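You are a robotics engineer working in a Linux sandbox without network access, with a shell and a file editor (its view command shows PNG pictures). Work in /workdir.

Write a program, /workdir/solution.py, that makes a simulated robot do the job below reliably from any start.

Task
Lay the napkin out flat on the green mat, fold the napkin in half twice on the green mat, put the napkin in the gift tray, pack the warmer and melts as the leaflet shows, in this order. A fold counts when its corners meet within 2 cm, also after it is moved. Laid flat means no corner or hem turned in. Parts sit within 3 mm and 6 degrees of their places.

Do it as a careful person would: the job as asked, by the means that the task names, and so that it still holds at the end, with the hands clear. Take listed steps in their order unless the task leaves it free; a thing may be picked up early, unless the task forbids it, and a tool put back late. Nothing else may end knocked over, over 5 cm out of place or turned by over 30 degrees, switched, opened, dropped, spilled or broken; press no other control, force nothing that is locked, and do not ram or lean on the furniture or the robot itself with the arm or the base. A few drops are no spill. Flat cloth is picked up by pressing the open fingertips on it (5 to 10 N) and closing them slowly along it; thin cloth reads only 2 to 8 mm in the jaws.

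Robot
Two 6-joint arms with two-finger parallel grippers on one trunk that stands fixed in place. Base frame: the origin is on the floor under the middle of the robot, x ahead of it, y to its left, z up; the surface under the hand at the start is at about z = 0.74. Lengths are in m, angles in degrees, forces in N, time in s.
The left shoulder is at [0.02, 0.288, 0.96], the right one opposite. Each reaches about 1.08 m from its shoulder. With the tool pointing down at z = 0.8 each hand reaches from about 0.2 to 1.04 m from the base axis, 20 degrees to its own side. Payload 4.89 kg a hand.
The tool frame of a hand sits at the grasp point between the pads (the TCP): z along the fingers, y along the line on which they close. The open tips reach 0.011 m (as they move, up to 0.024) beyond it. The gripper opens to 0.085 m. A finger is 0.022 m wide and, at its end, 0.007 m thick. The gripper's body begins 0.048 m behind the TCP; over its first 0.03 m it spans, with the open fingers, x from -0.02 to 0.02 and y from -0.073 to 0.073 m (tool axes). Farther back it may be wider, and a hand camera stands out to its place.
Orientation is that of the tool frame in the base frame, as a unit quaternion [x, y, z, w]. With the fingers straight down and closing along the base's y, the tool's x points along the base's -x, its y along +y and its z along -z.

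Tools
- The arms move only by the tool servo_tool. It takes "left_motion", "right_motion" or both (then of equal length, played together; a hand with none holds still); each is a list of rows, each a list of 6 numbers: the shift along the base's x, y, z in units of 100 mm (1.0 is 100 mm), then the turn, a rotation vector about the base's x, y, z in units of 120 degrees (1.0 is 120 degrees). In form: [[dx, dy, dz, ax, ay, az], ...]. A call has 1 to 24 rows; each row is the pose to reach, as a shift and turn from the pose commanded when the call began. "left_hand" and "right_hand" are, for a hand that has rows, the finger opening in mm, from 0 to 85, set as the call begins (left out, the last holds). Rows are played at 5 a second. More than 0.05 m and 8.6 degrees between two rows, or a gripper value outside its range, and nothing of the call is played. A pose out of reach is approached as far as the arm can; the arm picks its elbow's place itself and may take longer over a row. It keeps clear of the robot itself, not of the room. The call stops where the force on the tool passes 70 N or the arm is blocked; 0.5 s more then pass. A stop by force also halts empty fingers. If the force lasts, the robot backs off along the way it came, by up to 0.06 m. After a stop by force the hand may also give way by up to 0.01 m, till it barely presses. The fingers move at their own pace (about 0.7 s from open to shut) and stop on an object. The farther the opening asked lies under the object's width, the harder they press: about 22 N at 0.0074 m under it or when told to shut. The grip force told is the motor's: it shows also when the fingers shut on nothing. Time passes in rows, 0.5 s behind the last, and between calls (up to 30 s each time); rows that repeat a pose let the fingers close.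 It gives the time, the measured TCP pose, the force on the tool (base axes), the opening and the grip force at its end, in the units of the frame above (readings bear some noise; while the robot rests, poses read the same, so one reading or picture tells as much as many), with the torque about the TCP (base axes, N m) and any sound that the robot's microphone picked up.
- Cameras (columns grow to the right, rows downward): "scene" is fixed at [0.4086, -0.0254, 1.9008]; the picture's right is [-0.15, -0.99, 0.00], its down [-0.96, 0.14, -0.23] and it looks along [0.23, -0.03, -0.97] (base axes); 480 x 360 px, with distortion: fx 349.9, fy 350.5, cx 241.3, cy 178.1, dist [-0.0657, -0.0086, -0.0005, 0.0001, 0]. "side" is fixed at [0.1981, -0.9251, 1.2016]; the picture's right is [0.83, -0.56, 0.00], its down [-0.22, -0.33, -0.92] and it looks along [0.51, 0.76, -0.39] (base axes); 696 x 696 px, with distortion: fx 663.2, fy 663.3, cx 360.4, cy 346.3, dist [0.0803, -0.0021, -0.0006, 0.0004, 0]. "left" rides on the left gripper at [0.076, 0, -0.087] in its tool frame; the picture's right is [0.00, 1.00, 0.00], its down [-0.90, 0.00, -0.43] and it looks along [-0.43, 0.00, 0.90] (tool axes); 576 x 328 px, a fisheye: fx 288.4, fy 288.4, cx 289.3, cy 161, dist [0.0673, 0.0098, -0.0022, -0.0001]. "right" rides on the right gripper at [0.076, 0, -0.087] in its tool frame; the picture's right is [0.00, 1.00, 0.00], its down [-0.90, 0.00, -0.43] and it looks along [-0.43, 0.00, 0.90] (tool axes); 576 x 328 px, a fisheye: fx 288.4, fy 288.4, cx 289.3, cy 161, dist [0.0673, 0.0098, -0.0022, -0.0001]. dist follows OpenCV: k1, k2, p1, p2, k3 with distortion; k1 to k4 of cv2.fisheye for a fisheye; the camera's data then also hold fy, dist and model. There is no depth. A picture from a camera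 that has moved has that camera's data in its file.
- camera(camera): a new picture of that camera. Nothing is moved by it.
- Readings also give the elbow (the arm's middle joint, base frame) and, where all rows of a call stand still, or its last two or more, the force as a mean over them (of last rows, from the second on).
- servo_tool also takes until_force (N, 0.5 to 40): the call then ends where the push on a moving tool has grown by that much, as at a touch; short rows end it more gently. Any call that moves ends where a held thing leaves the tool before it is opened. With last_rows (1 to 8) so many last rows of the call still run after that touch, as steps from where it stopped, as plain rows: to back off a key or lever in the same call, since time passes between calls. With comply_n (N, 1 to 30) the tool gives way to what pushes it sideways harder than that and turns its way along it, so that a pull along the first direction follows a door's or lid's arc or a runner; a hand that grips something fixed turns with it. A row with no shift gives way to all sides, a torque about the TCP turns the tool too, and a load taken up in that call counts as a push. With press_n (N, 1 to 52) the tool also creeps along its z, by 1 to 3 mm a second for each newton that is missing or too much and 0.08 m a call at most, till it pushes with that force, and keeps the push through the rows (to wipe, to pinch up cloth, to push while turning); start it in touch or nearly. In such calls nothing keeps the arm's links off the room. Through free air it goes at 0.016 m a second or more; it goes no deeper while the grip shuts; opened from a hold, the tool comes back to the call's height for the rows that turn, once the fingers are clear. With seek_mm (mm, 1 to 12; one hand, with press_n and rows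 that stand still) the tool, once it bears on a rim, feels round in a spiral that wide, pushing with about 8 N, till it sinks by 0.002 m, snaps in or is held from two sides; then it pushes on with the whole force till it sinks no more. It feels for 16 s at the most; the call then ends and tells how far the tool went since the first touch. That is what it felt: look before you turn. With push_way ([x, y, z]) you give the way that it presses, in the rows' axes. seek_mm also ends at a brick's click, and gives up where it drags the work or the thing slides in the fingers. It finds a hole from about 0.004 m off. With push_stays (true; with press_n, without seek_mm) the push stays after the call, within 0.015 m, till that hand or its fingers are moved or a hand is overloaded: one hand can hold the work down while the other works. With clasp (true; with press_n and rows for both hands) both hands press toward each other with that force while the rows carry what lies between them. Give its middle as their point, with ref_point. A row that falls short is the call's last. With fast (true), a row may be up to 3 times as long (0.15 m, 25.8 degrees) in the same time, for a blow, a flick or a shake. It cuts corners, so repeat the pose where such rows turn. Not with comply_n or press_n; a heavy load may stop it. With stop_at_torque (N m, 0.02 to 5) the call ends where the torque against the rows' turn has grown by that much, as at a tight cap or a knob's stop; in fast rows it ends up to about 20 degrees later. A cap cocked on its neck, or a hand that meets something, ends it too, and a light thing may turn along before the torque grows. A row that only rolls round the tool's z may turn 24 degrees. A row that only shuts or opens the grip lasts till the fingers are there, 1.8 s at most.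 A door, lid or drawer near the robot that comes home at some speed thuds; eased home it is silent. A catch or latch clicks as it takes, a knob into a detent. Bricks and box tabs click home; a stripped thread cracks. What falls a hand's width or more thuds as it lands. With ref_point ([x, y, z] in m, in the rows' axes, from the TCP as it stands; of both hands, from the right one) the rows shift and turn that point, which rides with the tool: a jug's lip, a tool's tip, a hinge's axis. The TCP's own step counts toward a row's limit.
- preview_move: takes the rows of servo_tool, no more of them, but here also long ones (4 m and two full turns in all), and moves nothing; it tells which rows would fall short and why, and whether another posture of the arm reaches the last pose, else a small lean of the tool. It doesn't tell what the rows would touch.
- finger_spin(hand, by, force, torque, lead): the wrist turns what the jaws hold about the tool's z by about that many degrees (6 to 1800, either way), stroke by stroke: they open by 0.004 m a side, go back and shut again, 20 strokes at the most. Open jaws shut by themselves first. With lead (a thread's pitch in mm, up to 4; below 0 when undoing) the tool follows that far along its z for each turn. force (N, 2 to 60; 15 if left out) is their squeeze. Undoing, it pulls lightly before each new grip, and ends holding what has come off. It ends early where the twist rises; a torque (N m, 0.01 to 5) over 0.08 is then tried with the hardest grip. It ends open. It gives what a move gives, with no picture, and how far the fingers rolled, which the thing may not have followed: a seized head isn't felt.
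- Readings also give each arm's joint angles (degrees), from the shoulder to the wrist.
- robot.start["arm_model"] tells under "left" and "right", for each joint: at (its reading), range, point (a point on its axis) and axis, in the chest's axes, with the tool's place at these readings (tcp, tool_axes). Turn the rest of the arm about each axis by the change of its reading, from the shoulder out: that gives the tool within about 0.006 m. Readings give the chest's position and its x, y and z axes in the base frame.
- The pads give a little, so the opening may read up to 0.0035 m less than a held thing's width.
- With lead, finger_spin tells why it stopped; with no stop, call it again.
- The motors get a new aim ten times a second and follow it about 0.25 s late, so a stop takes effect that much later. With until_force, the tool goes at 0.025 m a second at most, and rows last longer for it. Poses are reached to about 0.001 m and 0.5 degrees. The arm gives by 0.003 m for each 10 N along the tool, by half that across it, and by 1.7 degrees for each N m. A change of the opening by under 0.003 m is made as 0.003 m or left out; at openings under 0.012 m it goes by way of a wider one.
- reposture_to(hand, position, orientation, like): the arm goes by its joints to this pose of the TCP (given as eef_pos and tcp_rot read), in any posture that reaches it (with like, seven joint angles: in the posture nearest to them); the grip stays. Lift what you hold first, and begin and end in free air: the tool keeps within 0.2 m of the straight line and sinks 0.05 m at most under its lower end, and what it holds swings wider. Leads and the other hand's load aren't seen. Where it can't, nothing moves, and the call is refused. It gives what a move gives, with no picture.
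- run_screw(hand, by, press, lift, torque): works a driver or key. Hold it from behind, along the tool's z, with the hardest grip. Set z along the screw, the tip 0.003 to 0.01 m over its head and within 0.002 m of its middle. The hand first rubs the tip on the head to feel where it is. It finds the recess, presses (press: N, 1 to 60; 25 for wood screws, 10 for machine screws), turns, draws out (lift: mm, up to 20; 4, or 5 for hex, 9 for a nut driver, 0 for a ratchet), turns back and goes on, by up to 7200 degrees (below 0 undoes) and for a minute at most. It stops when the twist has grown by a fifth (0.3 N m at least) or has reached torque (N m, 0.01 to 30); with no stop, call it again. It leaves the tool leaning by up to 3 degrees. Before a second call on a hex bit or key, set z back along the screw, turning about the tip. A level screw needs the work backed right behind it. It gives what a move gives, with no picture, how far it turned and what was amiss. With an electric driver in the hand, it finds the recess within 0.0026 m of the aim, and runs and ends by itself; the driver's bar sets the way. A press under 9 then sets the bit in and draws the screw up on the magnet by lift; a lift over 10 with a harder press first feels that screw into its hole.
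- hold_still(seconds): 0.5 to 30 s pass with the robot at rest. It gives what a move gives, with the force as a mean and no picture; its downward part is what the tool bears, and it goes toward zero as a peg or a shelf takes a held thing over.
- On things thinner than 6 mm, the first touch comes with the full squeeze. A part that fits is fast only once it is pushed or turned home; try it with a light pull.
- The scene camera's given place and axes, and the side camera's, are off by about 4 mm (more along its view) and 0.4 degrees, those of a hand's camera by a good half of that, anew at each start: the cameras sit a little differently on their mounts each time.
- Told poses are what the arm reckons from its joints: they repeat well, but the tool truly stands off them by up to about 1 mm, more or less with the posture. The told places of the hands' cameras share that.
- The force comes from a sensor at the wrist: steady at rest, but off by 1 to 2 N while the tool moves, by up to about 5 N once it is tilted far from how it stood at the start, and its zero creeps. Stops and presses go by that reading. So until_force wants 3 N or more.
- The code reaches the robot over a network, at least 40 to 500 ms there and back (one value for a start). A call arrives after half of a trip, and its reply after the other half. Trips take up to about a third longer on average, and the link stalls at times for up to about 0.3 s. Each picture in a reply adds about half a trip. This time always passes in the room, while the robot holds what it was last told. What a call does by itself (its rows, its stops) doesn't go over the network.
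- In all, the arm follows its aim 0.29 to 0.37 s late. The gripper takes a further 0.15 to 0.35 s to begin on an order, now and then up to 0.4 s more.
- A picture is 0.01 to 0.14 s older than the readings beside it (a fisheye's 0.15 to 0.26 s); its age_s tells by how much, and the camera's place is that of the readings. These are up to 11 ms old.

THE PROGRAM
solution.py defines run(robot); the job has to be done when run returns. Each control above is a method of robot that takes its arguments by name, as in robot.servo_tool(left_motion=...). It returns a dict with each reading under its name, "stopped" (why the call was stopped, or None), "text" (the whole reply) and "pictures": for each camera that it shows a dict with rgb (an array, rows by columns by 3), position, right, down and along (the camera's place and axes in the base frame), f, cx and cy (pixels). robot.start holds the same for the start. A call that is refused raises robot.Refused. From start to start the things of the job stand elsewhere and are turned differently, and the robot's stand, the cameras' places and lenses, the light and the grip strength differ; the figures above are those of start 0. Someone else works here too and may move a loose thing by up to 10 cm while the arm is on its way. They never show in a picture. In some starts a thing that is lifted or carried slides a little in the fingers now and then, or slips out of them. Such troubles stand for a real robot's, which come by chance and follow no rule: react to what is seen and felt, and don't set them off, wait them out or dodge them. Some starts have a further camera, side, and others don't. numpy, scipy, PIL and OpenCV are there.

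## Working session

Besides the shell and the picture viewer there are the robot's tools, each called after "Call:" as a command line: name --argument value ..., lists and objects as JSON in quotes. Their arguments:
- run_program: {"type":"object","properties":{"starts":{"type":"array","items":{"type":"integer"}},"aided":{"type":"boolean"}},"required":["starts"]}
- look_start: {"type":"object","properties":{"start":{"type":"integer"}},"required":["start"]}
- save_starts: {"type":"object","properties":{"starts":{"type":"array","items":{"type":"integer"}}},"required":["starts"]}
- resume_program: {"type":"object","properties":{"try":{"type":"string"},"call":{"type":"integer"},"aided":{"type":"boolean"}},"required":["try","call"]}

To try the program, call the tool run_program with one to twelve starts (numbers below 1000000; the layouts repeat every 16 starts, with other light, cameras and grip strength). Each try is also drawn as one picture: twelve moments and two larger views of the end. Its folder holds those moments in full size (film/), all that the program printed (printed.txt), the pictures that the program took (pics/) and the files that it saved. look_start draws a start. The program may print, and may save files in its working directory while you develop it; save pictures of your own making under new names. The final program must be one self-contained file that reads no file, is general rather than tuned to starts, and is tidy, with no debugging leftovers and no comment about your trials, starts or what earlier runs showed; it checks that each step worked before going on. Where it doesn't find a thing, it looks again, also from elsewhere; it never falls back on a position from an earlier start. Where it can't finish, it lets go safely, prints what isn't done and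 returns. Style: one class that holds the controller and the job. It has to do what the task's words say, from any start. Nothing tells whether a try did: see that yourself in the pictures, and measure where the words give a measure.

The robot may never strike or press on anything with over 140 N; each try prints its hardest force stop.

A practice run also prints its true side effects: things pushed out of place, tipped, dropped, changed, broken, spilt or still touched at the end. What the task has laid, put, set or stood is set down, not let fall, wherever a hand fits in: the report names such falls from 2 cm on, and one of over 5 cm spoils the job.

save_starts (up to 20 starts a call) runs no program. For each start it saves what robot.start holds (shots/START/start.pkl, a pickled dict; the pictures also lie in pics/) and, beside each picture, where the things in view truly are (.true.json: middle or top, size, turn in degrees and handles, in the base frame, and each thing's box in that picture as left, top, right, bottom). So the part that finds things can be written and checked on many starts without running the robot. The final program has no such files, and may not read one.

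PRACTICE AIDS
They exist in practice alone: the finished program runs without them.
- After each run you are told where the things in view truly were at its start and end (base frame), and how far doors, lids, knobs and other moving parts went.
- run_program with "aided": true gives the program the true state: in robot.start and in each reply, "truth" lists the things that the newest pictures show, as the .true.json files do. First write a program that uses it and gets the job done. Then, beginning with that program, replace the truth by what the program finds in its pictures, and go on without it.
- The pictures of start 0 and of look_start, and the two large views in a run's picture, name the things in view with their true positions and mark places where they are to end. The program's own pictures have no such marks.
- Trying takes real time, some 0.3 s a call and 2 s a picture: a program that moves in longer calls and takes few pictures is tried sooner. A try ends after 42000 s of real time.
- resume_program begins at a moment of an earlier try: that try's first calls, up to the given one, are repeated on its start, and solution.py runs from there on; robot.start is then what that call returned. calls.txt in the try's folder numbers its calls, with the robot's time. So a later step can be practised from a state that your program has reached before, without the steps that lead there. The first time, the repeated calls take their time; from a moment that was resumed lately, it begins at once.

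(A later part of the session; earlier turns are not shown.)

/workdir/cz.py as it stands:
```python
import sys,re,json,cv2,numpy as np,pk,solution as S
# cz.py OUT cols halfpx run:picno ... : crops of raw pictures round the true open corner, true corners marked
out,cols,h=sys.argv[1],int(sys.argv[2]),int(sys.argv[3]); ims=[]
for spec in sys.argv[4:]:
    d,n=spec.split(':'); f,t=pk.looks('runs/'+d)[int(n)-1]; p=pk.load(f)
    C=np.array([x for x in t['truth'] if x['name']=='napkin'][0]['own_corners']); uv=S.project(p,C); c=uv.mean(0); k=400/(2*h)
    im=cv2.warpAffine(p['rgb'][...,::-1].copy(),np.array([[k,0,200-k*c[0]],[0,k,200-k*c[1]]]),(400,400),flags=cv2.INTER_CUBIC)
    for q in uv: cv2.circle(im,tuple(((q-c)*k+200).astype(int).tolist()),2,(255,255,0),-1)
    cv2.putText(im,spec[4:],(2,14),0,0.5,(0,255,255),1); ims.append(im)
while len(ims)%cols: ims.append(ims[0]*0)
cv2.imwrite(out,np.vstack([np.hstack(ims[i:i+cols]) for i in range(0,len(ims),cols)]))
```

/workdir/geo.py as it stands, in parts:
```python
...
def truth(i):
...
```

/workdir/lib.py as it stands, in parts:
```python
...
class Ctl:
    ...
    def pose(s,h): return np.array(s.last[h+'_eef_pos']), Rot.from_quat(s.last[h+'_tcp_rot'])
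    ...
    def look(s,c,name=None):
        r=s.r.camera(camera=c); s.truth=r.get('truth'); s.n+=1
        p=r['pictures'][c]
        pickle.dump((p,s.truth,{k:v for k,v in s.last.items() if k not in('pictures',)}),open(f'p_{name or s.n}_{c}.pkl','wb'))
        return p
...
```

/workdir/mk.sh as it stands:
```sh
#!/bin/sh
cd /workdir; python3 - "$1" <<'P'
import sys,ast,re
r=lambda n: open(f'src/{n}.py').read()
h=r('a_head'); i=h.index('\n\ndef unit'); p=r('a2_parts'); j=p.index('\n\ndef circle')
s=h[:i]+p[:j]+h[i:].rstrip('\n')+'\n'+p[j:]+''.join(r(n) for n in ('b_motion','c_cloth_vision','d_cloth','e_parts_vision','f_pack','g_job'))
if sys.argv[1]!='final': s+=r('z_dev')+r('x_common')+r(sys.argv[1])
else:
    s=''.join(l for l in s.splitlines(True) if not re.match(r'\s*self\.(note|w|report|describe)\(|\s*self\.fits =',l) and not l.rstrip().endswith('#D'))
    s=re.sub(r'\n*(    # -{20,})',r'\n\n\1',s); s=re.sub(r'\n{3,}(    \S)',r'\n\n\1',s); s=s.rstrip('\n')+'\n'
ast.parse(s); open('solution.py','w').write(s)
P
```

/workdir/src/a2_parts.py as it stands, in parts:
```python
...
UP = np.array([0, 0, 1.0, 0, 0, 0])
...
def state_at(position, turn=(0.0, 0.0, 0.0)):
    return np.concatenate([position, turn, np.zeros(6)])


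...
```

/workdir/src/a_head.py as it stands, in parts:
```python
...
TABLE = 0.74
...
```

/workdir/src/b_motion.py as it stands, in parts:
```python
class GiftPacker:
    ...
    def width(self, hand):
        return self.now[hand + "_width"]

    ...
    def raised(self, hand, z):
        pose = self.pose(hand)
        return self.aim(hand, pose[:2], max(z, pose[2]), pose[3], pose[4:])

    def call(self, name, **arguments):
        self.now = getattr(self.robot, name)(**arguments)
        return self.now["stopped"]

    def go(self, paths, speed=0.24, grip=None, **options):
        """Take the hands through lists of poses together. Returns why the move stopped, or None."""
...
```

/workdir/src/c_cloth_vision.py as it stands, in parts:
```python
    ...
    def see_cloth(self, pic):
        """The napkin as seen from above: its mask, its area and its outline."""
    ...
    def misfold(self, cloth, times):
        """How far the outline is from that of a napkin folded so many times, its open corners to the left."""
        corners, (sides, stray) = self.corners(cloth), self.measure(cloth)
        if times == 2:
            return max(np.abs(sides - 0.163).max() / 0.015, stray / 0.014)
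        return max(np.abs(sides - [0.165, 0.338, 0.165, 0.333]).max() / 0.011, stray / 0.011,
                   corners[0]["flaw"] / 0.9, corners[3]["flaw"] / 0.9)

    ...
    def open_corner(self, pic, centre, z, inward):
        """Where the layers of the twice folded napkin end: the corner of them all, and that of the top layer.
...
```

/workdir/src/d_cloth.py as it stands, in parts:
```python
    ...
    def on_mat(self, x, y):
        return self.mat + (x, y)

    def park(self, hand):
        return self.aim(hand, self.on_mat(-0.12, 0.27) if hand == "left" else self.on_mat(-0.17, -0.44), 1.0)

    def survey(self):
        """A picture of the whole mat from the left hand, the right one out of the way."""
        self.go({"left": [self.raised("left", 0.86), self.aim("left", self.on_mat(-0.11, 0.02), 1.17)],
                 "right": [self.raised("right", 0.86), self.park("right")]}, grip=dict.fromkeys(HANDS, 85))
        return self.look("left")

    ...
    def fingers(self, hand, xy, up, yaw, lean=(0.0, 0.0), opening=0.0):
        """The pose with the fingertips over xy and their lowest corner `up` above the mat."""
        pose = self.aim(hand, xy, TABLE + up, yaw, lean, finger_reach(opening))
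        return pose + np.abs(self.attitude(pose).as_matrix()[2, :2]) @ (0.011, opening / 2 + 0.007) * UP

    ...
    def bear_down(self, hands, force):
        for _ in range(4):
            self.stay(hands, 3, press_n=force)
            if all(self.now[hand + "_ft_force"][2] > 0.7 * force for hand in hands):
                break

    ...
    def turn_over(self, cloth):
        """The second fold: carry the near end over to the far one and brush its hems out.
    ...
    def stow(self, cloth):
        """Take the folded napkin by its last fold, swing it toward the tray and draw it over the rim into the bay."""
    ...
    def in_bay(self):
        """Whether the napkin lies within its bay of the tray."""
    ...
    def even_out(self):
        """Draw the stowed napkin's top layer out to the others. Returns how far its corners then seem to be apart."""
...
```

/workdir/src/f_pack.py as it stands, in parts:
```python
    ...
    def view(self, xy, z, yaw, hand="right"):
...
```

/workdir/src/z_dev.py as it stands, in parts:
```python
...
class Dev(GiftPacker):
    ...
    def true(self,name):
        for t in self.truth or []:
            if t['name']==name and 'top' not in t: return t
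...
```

```bash
cd /workdir; python3 cz.py v/a.png 4 70 057_start123:61 057_start123:64 057_start123:65 057_start123:67 057_start123:70 057_start123:71 057_start123:60 057_start123:63; cat > ws.py <<'P'
import sys,re,glob,numpy as np
# pinch widths at the shut, and whether the hold was lost before the next opening
rows=[]
for d in sorted(sum((glob.glob(f'runs/{r}_*') for r in sys.argv[1:]),[])):
    cur={}; last=''
    for l in open(d+'/log.txt'):
        m=re.search(r'\] N\d+ (\S+)',l)
        if m: last=m.group(1)
        if 'servo_tool' not in l: continue
        for h in ('left','right'):
            m=re.search(r'\|'+h[0]+r' \[([^]]*)\].*?w([\d.e-]+) g([\d.]+)',l)
            if not m: continue
            w=float(m.group(2)); z=float(m.group(1).split(',')[2]); o=re.search(f"'{h}_hand': ([\\d.]+)",l)
            if o and h in cur: rows.append(cur.pop(h))
            if o and float(o.group(1))==0: cur[h]=dict(d=d[5:],kind=last,ws=[w],lost=False,z=z,h=h)
            elif h in cur:
                cur[h]['ws'].append(w); cur[h]['z']=max(z,cur[h]['z'])
                if f'({h} hand): the held thing left' in l: cur[h]['lost']=True
rows=[r for r in rows if r['z']>0.82]
for kind in ('tip','other'):
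    R=[r for r in rows if (r['kind']=='tip')==(kind=='tip')]
    for a,b in ((0,1.4),(1.4,1.7),(1.7,2.1),(2.1,3),(3,5),(5,30)):
        q=[r for r in R if a<=r['ws'][0]*1000<b]; print(kind,a,b,len(q),'lost',sum(r['lost'] for r in q),'thin',sum(min(r['ws'])<0.0006 and not r['lost'] for r in q))
for r in rows:
    if r['lost']: print(r['d'],r['h'][0],r['kind'],[round(w*1000,1) for w in r['ws']][:9])
P
python3 ws.py 051 053 056 057
```

```text
tip 0 1.4 1 lost 1 thin 0
tip 1.4 1.7 15 lost 0 thin 0
tip 1.7 2.1 44 lost 1 thin 0
tip 2.1 3 96 lost 1 thin 0
tip 3 5 39 lost 1 thin 0
tip 5 30 25 lost 1 thin 0
other 0 1.4 9 lost 4 thin 4
other 1.4 1.7 36 lost 11 thin 2
other 1.7 2.1 206 lost 1 thin 0
other 2.1 3 256 lost 0 thin 1
other 3 5 85 lost 1 thin 1
other 5 30 77 lost 0 thin 0
051_start100 r SEEN [1.2, 0.8, 0.0]
051_start88 l SEEN [1.6, 1.6, 0.4]
051_start90 r SEEN [1.4, 0.0]
051_start91 r SEEN [1.4, 0.0]
051_start93 l tip [2.0, 2.0, 1.7, 0.0]
051_start94 l SEEN [1.6, 0.0]
051_start96 l SEEN [3.1, 3.1, 0.0]
053_start102 r SEEN [1.6, 1.6, 0.4]
053_start103 r corner [1.6, 1.3, 1.3, 1.3, 0.0]
053_start107 l SEEN [1.2, 0.0]
053_start107 r SEEN [1.6, 0.0]
053_start108 r SEEN [1.2, 1.2, 0.3]
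053_start110 l tip [2.1, 2.1, 0.0]
053_start111 r SEEN [1.4, 1.4, 0.0]
056_start122 l tip [7.6, 7.6, 0.0]
056_start122 r corner [2.0, 1.1, 1.1, 0.0]
056_start124 r corner [1.6, 1.6, 1.2, 1.2, 1.2, 0.0]
056_start124 r SEEN [1.6, 0.0]
056_start124 r SEEN [1.6, 1.2, 1.2, 1.2, 0.0]
056_start124 r corner [1.2, 1.2, 0.0]
057_start116 l tip [4.4, 4.4, 0.0]
057_start119 l tip [1.3, 1.3, 0.3, 0.0]
```

View /workdir/v/a.png

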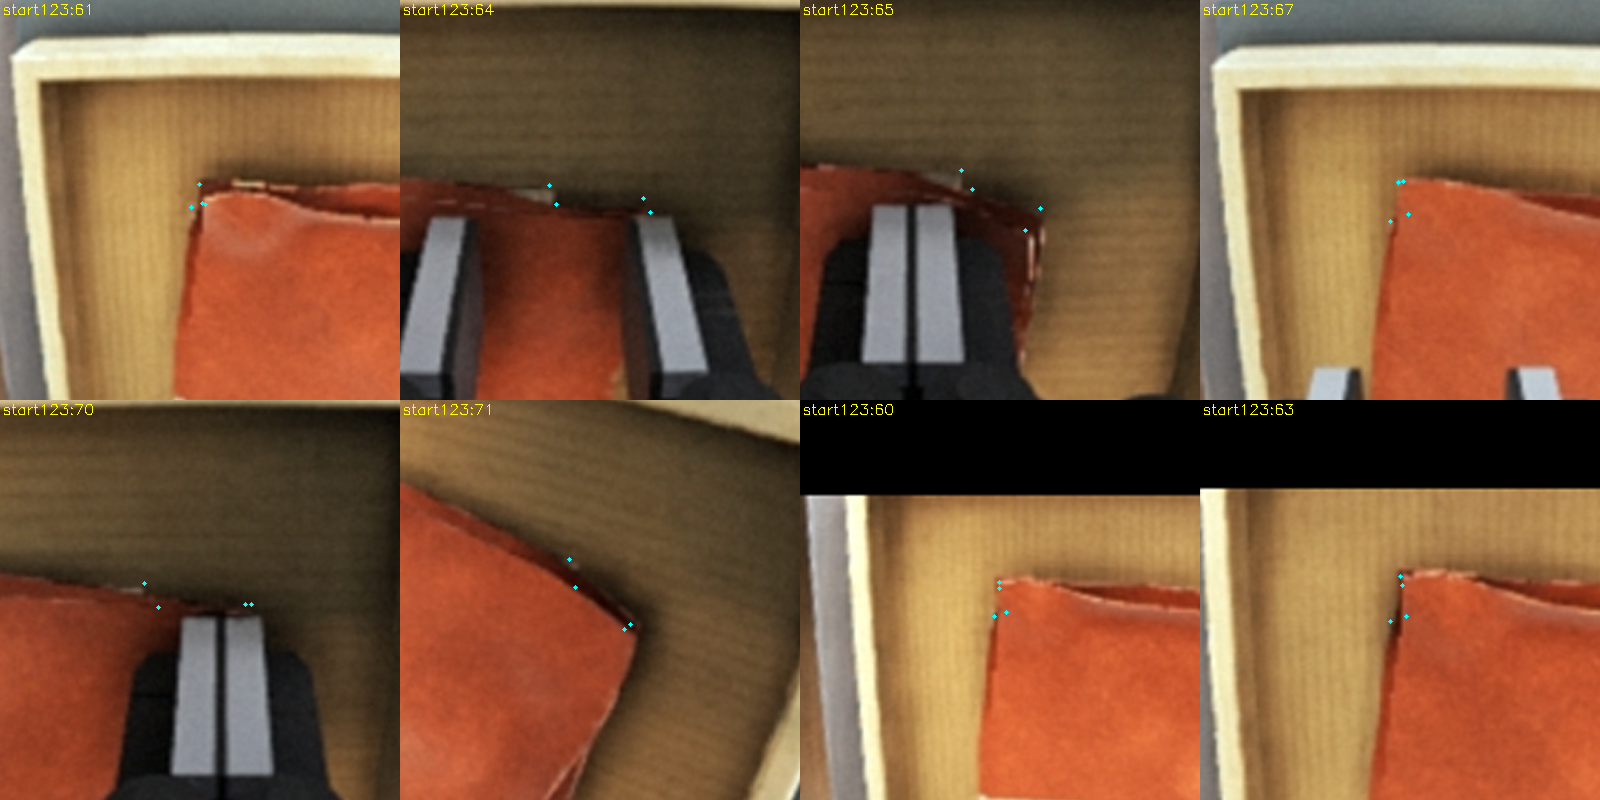

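```bash
cd /workdir; cat src/run35.py; grep -E "calib|SEEN [01]" runs/056_start114/log.txt | head -5 | cut -c1-200; grep -nE "^ *1?[0-9]?[0-9][.: ]" runs/056_start114/calls.txt | awk 'NR>=88 && NR<=104' | cut -c1-110; python3 - <<'P'
import json
L=[json.loads(l) for l in open('/workdir/runs/056_start114/truth.txt')]; print(L[30]['mat'])
P
```

```text
def setup(robot):
    c=Dev(robot); c.fits=[]; c.CAP=3000; c.mat=np.array(MATXY)
    c.camera_errors={'right':np.array([0.3,0.2,-3.0,3.4,-2.3,7.7])/1000,'left':np.array([0.0,0.3,-7.6,1.3,-1.7,-4.3])/1000}
    c.tray=state_at(np.array([.6308,-.2075,0.0]),np.array([0,0,.0057])); return c
MATXY=(0.696,0.148)
def run(robot):
    c=setup(robot); c.w('bay',c.in_bay()); c.w('EVEN',c.even_out())
    rng=np.random.default_rng(0); top=c.corner_in_tray(0.0)[1]
    for k in range(14):
        c.draw_out(top+rng.uniform((0,-0.014),(0.014,0)),(0.004 if k%2 else -0.004)*unit(90)); c.move(c.raised('right',0.885)); c.stay(['right'],10)
    c.corner_in_tray(0.0); c.w('TRAY',c.true('gift tray'))
[23s c22.2] calib right [680.2, -206.7, 0.0, 0.0, 0.0, -0.4, 0.2, 2.6, -0.7, 7.7, 4.0, -4.7] 0.9069663912325113
[47s c46.1] calib left [681.4, -206.9, 0.0, 0.0, 0.0, 2.7, -0.4, -0.2, -1.8, 5.6, -4.4, 1.2] 0.908171427565244
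[694s c172.2] N8 SEEN 0 0.4 0.1 0.4 0.1 [329 324 327 329] 0.010 area 0.1100 TRUE open 0.97 top 0.75 [[120, 191, 10], [-208, 183, 3], [-200, -149, 4], [130, -136, 1]]
[775s c196.2] N11 SEEN 1 0.4 0.1 0.2 0.2 [164 339 167 332] 0.004 area 0.0566 TRUE open 0.51 top 0.754 [[141, 50, 11], [-191, 49, 3], [-193, 44, 1], [142, 47, 1]]
[1014s c255.4] calib right [680.4, -206.4, 0.0, 0.0, 0.0, -1.5, 0.0, 0.0, 0.0, 0.0, 0.0, 0.0] 0.9129350879483124
88:88 175.8 s servo_tool
89:89 175.9 s camera
90:90 176.2 s camera
91:91 177.9 s servo_tool
92:92 179.3 s servo_tool
93:93 182.1 s servo_tool
94:94 185.1 s servo_tool
95:95 186.1 s servo_tool
96:96 186.2 s camera
97:97 189.6 s servo_tool
98:98 191.2 s servo_tool
99:99 193.3 s servo_tool
100:100 196.2 s servo_tool
101:101 196.4 s camera
102:102 199.9 s servo_tool
103:103 200.1 s camera
104:104 200.4 s camera
[0.748, 0.14800000000000002]
```

```bash
cd /workdir; cat > src/run38.py <<'P'
def setup(robot):
    c=Dev(robot); c.fits=[]; c.CAP=1200; c.mat=np.array([0.748,0.148])
    c.camera_errors={'right':np.array([0.2,2.6,-0.7,7.7,4.0,-4.7])/1000,'left':np.array([-0.4,-0.2,-1.8,5.6,-4.4,1.2])/1000}
    c.tray=state_at(np.array([.6804,-.2064,0.0]),np.array([0,0,0.0])); return c
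def show(c,text):
    c.look('left'); C=np.array(c.true('napkin')['own_corners'])[[3,0,1,2]]; z0=TABLE+0.018*(C[0,1]<-0.05)
    print(text.ljust(24),'L1 %4d,%4d,%2d |'%(*(1000*(C[0,:2]-c.mat)),1000*(C[0,2]-z0)),' |'.join('%3d,%3d,%2d'%(*(1000*(k-C[0])[:2]),1000*(k[2]-z0)) for k in C[1:]),'w',c.width('left'),flush=True); return C
def run(robot):
    c=setup(robot); cloth=c.see_cloth(c.look('left')); print(c.turn_over(cloth))
    c.go({'left':c.raised('left',0.82),'right':[c.raised('right',0.86),c.park('right')]})
    C=show(c,'folded')
    for gap,force,reopen in ((0.038,7,0.038),(0.05,7,0.05),(0.038,4,0.024)):
        if C[:,2].max()<TABLE+0.007: break
        top=C[np.argmax(C[:,2])][:2]; o=-gap/2-0.0035
        at=lambda out,up: {'left':c.fingers('left',top+(out,-0.009),up,-90,opening=gap)}
        c.go(at(o-0.006,0.05),grip={'left':1000*gap}); c.go(at(o-0.004,0.017),0.12); c.go(at(o-0.001,0.004),0.06)
        c.bear_down(['left'],force); show(c,f'pressed {gap} {force}')
        def still(opening):
            c.call('servo_tool',left_motion=[[-5*(c.width('left')-max(opening,0.004)),0.0,0.0,0.0,0.0,0.0]],left_hand=1000*opening,press_n=force)
        still(0.0); show(c,'shut'); still(reopen); show(c,f'open {reopen}')
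        c.go({'left':c.pose('left')+0.06*UP},0.12); C=show(c,'after')
P
./mk.sh run38
```

```text
(no output)
```

Call:
resume_program --try "056_start114" --call 100 --aided true

```text
start 114: the program ran to its end; ended at 266 s after 65 calls; force stops 0; side effects: none; picture: runs/058_start114/film.png
truly, at the start (base frame, m): napkin middle [0.761, 0.14, 0.761], its own corners [[0.679, 0.17, 0.745], [0.72, 0.074, 0.741], [0.725, 0.111, 0.758], [0.794, 0.216, 0.764]], 20% lying open; green mat top [0.748, 0.148, 0.74], turned -90.0 degrees; gift tray top [0.635, -0.207, 0.758], turned -90.0 degrees; beeswax tealight middle [0.589, -0.36, 0.764], turned 40.0 degrees; melt warmer middle [0.769, -0.397, 0.781], turned -90.0 degrees; warmer dish middle [0.769, -0.497, 0.762], turned -90.0 degrees; pink wax melt middle [0.615, -0.508, 0.762], turned -89.0 degrees; green wax melt middle [0.832, -0.412, 0.762], turned 6.0 degrees; orange wax melt middle [0.605, -0.455, 0.762], turned 112.0 degrees; purple wax melt middle [0.646, -0.381, 0.762], turned -4.0 degrees; red wax melt middle [0.568, -0.589, 0.755], turned -4.0 degrees; gift board middle [0.686, -0.322, 0.746], turned -90.0 degrees; gift tray middle [0.682, -0.207, 0.765], turned -90.0 degrees
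truly, at the end (base frame, m): napkin middle [0.819, 0.136, 0.743], its own corners [[0.903, 0.206, 0.742], [0.906, 0.208, 0.746], [0.9, 0.205, 0.746], [0.906, 0.2, 0.741]], 26% lying open; green mat top [0.748, 0.148, 0.74], turned -90.0 degrees; gift tray top [0.635, -0.207, 0.758], turned -90.0 degrees; beeswax tealight middle [0.589, -0.36, 0.764], turned 40.0 degrees; melt warmer middle [0.769, -0.397, 0.781], turned -90.0 degrees; warmer dish middle [0.769, -0.497, 0.762], turned -90.0 degrees; pink wax melt middle [0.615, -0.508, 0.762], turned -89.0 degrees; green wax melt middle [0.832, -0.412, 0.762], turned 6.0 degrees; orange wax melt middle [0.605, -0.455, 0.762], turned 112.0 degrees; purple wax melt middle [0.646, -0.381, 0.762], turned -4.0 degrees; red wax melt middle [0.568, -0.589, 0.755], turned -4.0 degrees; gift board middle [0.686, -0.322, 0.746], turned -90.0 degrees; gift tray middle [0.682, -0.207, 0.765], turned -90.0 degrees
True
folded                   L1  163,  48, 1 |   0,  5, 4 |  0,  6,14 | -8,  1,13 w 0.0443
pressed 0.038 7          L1  162,  48, 0 |   0,  5, 1 |  5,  6, 1 | -9,  1,17 w 0.0387
shut                     L1  155,  46, 1 |  -4,  3,10 |-21,  6, 2 |-33,  6,27 w 0.0028
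open 0.038               L1  162,  47, 0 |  -2,  5, 1 |  3,  6, 1 |-24,  7,27 w 0.0381
after                    L1  161,  49, 1 |  -2,  6, 3 |  3,  6, 5 |-18,  5,27 w 0.0381
pressed 0.05 7           L1  161,  49, 0 |  -2,  6, 1 |  3,  7, 3 | -5,  6, 2 w 0.0505
shut                     L1  120,  54, 1 |  -4,  4, 1 | -3,  8, 3 |-13,  1, 3 w 0.004
open 0.05                L1  158,  52, 0 |  -3,  5, 1 |  0,  8, 3 | -8,  3, 2 w 0.0496
after                    L1  158,  52, 1 |  -3,  5, 2 |  0,  7, 6 | -6,  4, 6 w 0.0496
```

```bash
cd /workdir; python3 - <<'P'
s=open('src/run38.py').read(); s=s[:s.index('def run')]
open('src/run39.py','w').write(s+'''def run(robot):
    c=setup(robot); cloth=c.see_cloth(c.look('left')); print(c.turn_over(cloth))
    c.go({'left':c.raised('left',0.86),'right':[c.raised('right',0.86),c.park('right')]})
    def see(text):
        pic=c.view(c.on_mat(0.15,-0.01),0.93,-90,'left'); show(c,text)
        e=c.open_corner(pic,c.on_mat(0.08,-0.03),TABLE+0.003,-135); print('   seen',None if e is None else np.round((np.array(e)-c.mat)*1000).tolist()); return e
    e=see('folded')
    for gap,force,pinch in ((0.05,7,0),(0.05,7,1)):
        top=e[1]; o=-gap/2-0.0035
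        at=lambda out,up: {'left':c.fingers('left',top+(out,-0.01),up,-90,opening=gap)}
        c.go(at(o-0.014,0.05),grip={'left':1000*gap}); c.go(at(o-0.014,0.012),0.12); c.go(at(o-0.002,0.004),0.06)
        c.bear_down(['left'],force); show(c,f'pressed {gap} {force}')
        def still(opening):
            c.call('servo_tool',left_motion=[[-5*(c.width('left')-max(opening,0.004)),0.0,0.0,0.0,0.0,0.0]],left_hand=1000*opening,press_n=force)
        if pinch: still(0.0); show(c,'shut'); still(gap); show(c,'open')
        c.go({'left':c.pose('left')+0.06*UP},0.12); e=see('after')
    cloth=c.see_cloth(c.survey()); print('misfold',c.misfold(cloth,2)); print(c.stow(cloth)); c.in_bay(); show(c,'stowed'); print(c.even_out()); show(c,'evened')
    os.system("grep -E 'stagger|even' log.txt | sed 's/extent.*top [0-9.]*//;s/TRUE.*top [0-9.]*//'")
''')
P
./mk.sh run39
```

```text
(no output)
```

Call:
resume_program --try "056_start114" --call 100 --aided true

```text
start 114: the program ran to its end; ended at 358 s after 134 calls; force stops 0; side effects: none; picture: runs/059_start114/film.png
truly, at the start (base frame, m): napkin middle [0.761, 0.14, 0.761], its own corners [[0.679, 0.17, 0.745], [0.72, 0.074, 0.741], [0.725, 0.111, 0.758], [0.794, 0.216, 0.764]], 20% lying open; green mat top [0.748, 0.148, 0.74], turned -90.0 degrees; gift tray top [0.635, -0.207, 0.758], turned -90.0 degrees; beeswax tealight middle [0.589, -0.36, 0.764], turned 40.0 degrees; melt warmer middle [0.769, -0.397, 0.781], turned -90.0 degrees; warmer dish middle [0.769, -0.497, 0.762], turned -90.0 degrees; pink wax melt middle [0.615, -0.508, 0.762], turned -89.0 degrees; green wax melt middle [0.832, -0.412, 0.762], turned 6.0 degrees; orange wax melt middle [0.605, -0.455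, 0.762], turned 112.0 degrees; purple wax melt middle [0.646, -0.381, 0.762], turned -4.0 degrees; red wax melt middle [0.568, -0.589, 0.755], turned -4.0 degrees; gift board middle [0.686, -0.322, 0.746], turned -90.0 degrees; gift tray middle [0.682, -0.207, 0.765], turned -90.0 degrees
truly, at the end (base frame, m): napkin middle [0.631, -0.212, 0.763], its own corners [[0.545, -0.16, 0.763], [0.554, -0.124, 0.765], [0.553, -0.13, 0.764], [0.556, -0.137, 0.759]], 24% lying open; green mat top [0.748, 0.148, 0.74], turned -90.0 degrees; gift tray top [0.635, -0.207, 0.758], turned -90.0 degrees; beeswax tealight middle [0.589, -0.36, 0.764], turned 40.0 degrees; melt warmer middle [0.769, -0.397, 0.781], turned -90.0 degrees; warmer dish middle [0.769, -0.497, 0.762], turned -90.0 degrees; pink wax melt middle [0.615, -0.508, 0.762], turned -89.0 degrees; green wax melt middle [0.832, -0.412, 0.762], turned 6.0 degrees; orange wax melt middle [0.605, -0.455, 0.762], turned 112.0 degrees; purple wax melt middle [0.646, -0.381, 0.762], turned -4.0 degrees; red wax melt middle [0.568, -0.589, 0.755], turned -4.0 degrees; gift tray middle [0.682, -0.207, 0.765], turned -90.0 degrees; gift board middle [0.686, -0.322, 0.746], turned -90.0 degrees
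True
folded                   L1  146,  51, 1 |  -4,  6, 4 | 22,-12,15 | 12,-18,22 w 0.044
   seen [[167.0, 51.0], [167.0, 30.0]]
pressed 0.05 7           L1  146,  51, 1 |  -4,  6, 5 | 27,-11, 1 | 19,-16, 1 w 0.0505
after                    L1  146,  51, 1 |  -4,  6, 4 | 24,-11,12 | 18,-15,12 w 0.0499
   seen [[168.0, 51.0], [168.0, 34.0]]
pressed 0.05 7           L1  146,  51, 1 |  -4,  6, 3 | 27,-11, 1 | 20,-15, 1 w 0.0505
shut                     L1  127,  47, 0 |   2,  7, 4 | 12, -8, 6 | -4,-11, 2 w 0.0087
open                     L1  125,  50, 0 |  -2,  6, 5 | 22, -2, 6 |  9, -8, 6 w 0.0499
after                    L1  127,  52, 1 |  -3,  6, 8 | 23, -3, 5 | 14, -7, 5 w 0.0499
   seen [[150.0, 56.0], [120.0, 43.0]]
misfold 0.8329777805247861
True
stowed                   L1 -191,-286, 1 | -11,-22, 6 |  0,  2, 9 | -3,-10, 6 w 0.0477
0.008606601717798217
evened                   L1 -191,-285, 1 | -11,-22, 5 | -2, 13, 7 | -3,  7, 6 w 0.0477
[165s c245.8] N10 stagger [ 0. 20.] flap 0  [[142, 58, 4], [168, 39, 15], [158, 33, 22], [146, 51, 1]]
[188s c256.3] N11 stagger [ 0.  16.5] flap 0  [[142, 58, 4], [170, 40, 12], [164, 36, 12], [146, 51, 1]]
[235s c271.5] N12 stagger [30. 13.] flap 0  [[124, 59, 8], [150, 49, 5], [141, 45, 5], [127, 52, 1]]
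[434s c324.6] N21 stagger [14.5  7. ] flap 0  [[-203, -309, 24], [-192, -284, 27], [-195, -297, 24], [-192, -286, 19]]
[437s c327.3] N22 stagger [14.5  7. ] flap 0  [[-203, -309, 24], [-192, -284, 27], [-195, -297, 24], [-192, -286, 19]]
[437s c327.3] N23 even 15 h6 shift [-4. 12.]   [[-203, -309, 24], [-192, -284, 27], [-195, -297, 24], [-192, -286, 19]]
[460s c338.2] N24 stagger [10.   6.5] flap 0  [[-203, -309, 24], [-190, -276, 27], [-194, -287, 24], [-192, -286, 19]]
[463s c341.5] N25 stagger [33.  5.] flap 0  [[-203, -309, 24], [-190, -276, 27], [-194, -287, 24], [-192, -286, 19]]
[463s c341.5] N26 even 31 h0 shift [-4. 16.]   [[-203, -309, 24], [-190, -276, 27], [-194, -287, 24], [-192, -286, 19]]
[496s c353.5] N27 stagger [1. 6.] flap 0  [[-203, -308, 23], [-194, -272, 25], [-195, -278, 24], [-192, -285, 19]]
[498s c356.8] N28 stagger [5.  4.5] flap 0  [[-203, -308, 23], [-194, -272, 25], [-195, -278, 24], [-192, -285, 19]]
[498s c356.8] N29 even 9 h0 shift [-3.  0.]   [[-203, -308, 23], [-194, -272, 25], [-195, -278, 24], [-192, -285, 19]]
```

```bash
cd /workdir; cat > z4.py <<'P'
import sys,re,ast,glob,numpy as np
for d in sorted(sum((glob.glob(f'runs/{r}_*') for r in sys.argv[1:]),[])):
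    order=[3,0,1,2]; row=None; O=np.array([142,47,1]); 
    if d[5:8] in('058','059'): row=d[5:8]+d[-3:]+' '*12
    for l in open(d+'/log.txt'):
        m=re.match(r'\[\d+s c([\d.]+)\] N(\d+) (.*?) ?(area [\d.]+)? ?TRUE open (\S+) top (\S+) (\[\[.*\]\])',l)
        if not m: continue
        t=m.group(3); C=np.array(ast.literal_eval(m.group(7)),float)
        if t.startswith('SEEN 0'):
            i=np.argsort(C[:,0]); n=i[:2][np.argsort(C[i[:2],1])]; fa=i[2:][np.argsort(C[i[2:],1])]; order=[fa[0],fa[1],n[1],n[0]]
        C=C[order]; k=t.split()[0]
        if t.startswith('SEEN 1'): O=C[0]; row=d[5:8]+d[-3:]+' L2 %3d z%2d  '%(C[1,0]-O[0],C[1,2]); continue
        if row is None: continue
        if k=='swept' and ' w' not in row: row+=' w%4.1f'%(1000*float(t.split()[1]))
        if k=='ends' and ' w' in row and 'None' not in t: far=np.array(ast.literal_eval(t[5:]))[2]-O[:2]
        if k=='down': row+=' aim %3d,%3d'%tuple(far)
        if k in('down','opened','brushed'): row+=f" |{k[:1]} %3d;%3d,%3d;%3d,%3d"%(C[0,0]-O[0],*(C[2,:2]-O[:2]),*(C[3,:2]-O[:2]))
        if row.count('|')==4: print(row); row=None
P
python3 z4.py 056 057 058 059
```

```text
056113 L2  -4 z 1   w 2.8 aim  -7, 10 |d  -8;-42,  6;-40,  3 |o  -8;-34,  2;-31,  3 |b  -8; 10, 10; -2,  9 |b  -8; 10, 10; -2, 10
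056114 L2  -1 z11   w 5.3 aim  -7, 11 |d  22;-45,  1;-35,  0 |o  22;-41, -7;-40, -5 |b  23; 21, 10; 13,  4 |b  23; 23, 10; 15,  4
056115 L2   0 z 2   w 2.8 aim  -7, 21 |d   3;-36,  6;-35, -1 |o   3;-35,  6;-28, -1 |b   5;  4, 21; 12, -2 |b  31; 46, 23; 42, -5
056115 L2  -7 z 6   w 2.8 aim  -7,  6 |d  -6;-38,  5;-42,  0 |o  -6;-27,  6;-30,  2 |b  -7;  6,  7; -2,  6 |b   9; 22,  5; 18,  2
056116 L2   7 z 5   w 7.0 aim   2,  2 |d   6;-26, -4;-26, -7 |o   5;-20,-11;-33, -1 |b  49; 50, -2; 33,  6 |b  49; 56, -2; 47,  4
056117 L2 -13 z 5   w 2.4 aim  -6, -1 |d  -3;-37,  1;-35,-21 |o  -2;-42,-18;-24,-18 |b  32; 48, -7; 23, -8 |b  33; 55, -6; 44, -9
056118 L2   9 z 8   w 2.4 aim   4,  4 |d   8;-17, -5;-32, -1 |o   9; -2, -8;-25, -9 |b  13; 21,  2; 17,  3 |b  13; 21,  2; 17,  3
056119 L2 -15 z23   w 2.6 aim  -8, -6 |d   2;-40, -5;-42, -7 |o   1;-29, -5;-31, -7 |b  45; 37, -7; 25, -3 |b  62; 59, -6; 57, -3
056120 L2  -1 z 9   w 6.0 aim  -5, -6 |d   2;-33, -9;-34,-15 |o   0;-14,-14;-37,-14 |b  22; 38, -8;-12,-11 |b  22; 39, -9; 31,-13
056120 L2  15 z 1   w 9.6 aim   6, 27 |d   2;-25, 15;-20, -2 |o   2;  2, 14; -8, -3 |b  14; 31, 31; 32,  9 |b  21; 33, 39; 46, 16
056120 L2  12 z22   w 4.0 aim  21, 13 |d   9; -7,  0; -6,  5 |o   9; 13, -2;-32,  7 |b   9; 28, 11; 22, 18 |b   9; 28, 11; 23, 17
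056121 L2  -2 z 9   w 4.4 aim  -6, -3 |d   0;-36,-17;-38,-10 |o   0;-27,-21;-35,-13 |b  11; 17,-11; 10, -8 |b  34; 50, -2; 53,  2
056122 L2   4 z 1   w 9.5 aim  -2, -2 |d  -7;-34, -6;-82,-44 |o  -8;-24,  4;-84,-44 |b  -8;-11,  2;-84,-41 |b  -8; -8,  2;-84,-41
056122 L2 -19 z26   w 2.8 aim  -3,  2 |d  17;-32, -7;-33, -9 |o  17;-17,-12;-28, -7 |b  27; 30, -4; 17, -3 |b  27; 32, -2; 18, -4
056122 L2  -8 z 2   w 2.8 aim  -4, -1 |d  -1;-34,  0;-36, -4 |o  -1;-23, -1;-26, -8 |b   2;  7,  2;  4, -1 |b  23; 33,  3; 34,  1
056123 L2  -2 z 1   w 2.3 aim  -3,  3 |d   5;-38,  0;-33,  0 |o   5;-34, -4;-25,  1 |b   5; 21,  2;  8,  5 |b   5; 21,  2; 12,  4
056123 L2   3 z10   w 4.1 aim   5,  5 |d  11;-24, -7;-24,-15 |o  11; -3, -9; -8,-11 |b  12; 15,  1;  9,  0 |b  12; 15,  1;  9,  0
056124 L2   0 z19   w 2.7 aim  -2,  4 |d  -2;-30,-23;-31, -6 |o  -2;-17,-20;-17, -9 |b  -2; 23, -4; 25, -6 |b  -2; 24, -3; 25, -5
057103 L2  -6 z 2   w 3.5 aim  -4, -7 |d  -2;-42, -8;-42,-12 |o  -1;-16, -9;-20, -9 |b   0; -1, -8; -7, -7 |b   0; -1, -8; -7, -7
057114 L2   0 z 6   w 4.0 aim  -9,  4 |d  -5;-57,  0;-57,  0 |o  -5;-40,  7;-52, -1 |b  25; 36,  3;-18,  2 |b  25; 35,  4;  5, -1
057116 L2  -2 z12   w10.0 aim  -4,  0 |d   9;-45, -6;-42,-15 |o   9;-15, -9;-38,-14 |b  22; 25, -1;  7, -7 |b  22; 25,  2; 11, -2
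057118 L2   5 z 5   w10.3 aim   9,  2 |d  12;-30,  0;-28, -8 |o  12; -2,  1; -8, -8 |b  12; 12,  4;  9, -3 |b  12; 11,  6;  9, -1
057120 L2   3 z 1   w 4.0 aim  -4,  1 |d  -5;-45, -6;-37, -7 |o  -5;-11, -1;-22,-13 |b  -5;  3,  1; -6, -4 |b  -5;  3,  1; -6, -4
057121 L2  -8 z10   w 7.2 aim  -7,  5 |d  -4;-50, -3;-46, -5 |o  -4;-36, -3;-61,-12 |b  18; 37,  3;-14, -1 |b  24; 44,  1;  8,  2
057123 L2  -2 z 7   w 6.4 aim  -9, 22 |d  -4;-43, 12;-43,  7 |o  -4;-50, 17;-51, 11 |b  10; 12, 20;  8, 10 |b  11; 28, 23; 42, 15
058114             w 5.3 aim  -7, 11 |d  20;-51,  1;-41,  1 |o  19;-46, -8;-47, -5 |b  21; 19,  7; 10,  1 |b  21; 21,  7; 13,  2
059114             w 7.7 aim  -7, 11 |d   4;-33,-11;-33,-15 |o   4;-34,-10;-32,-18 |b   4; 19,-10;  7,-16 |b   4; 26, -8; 16,-14
```

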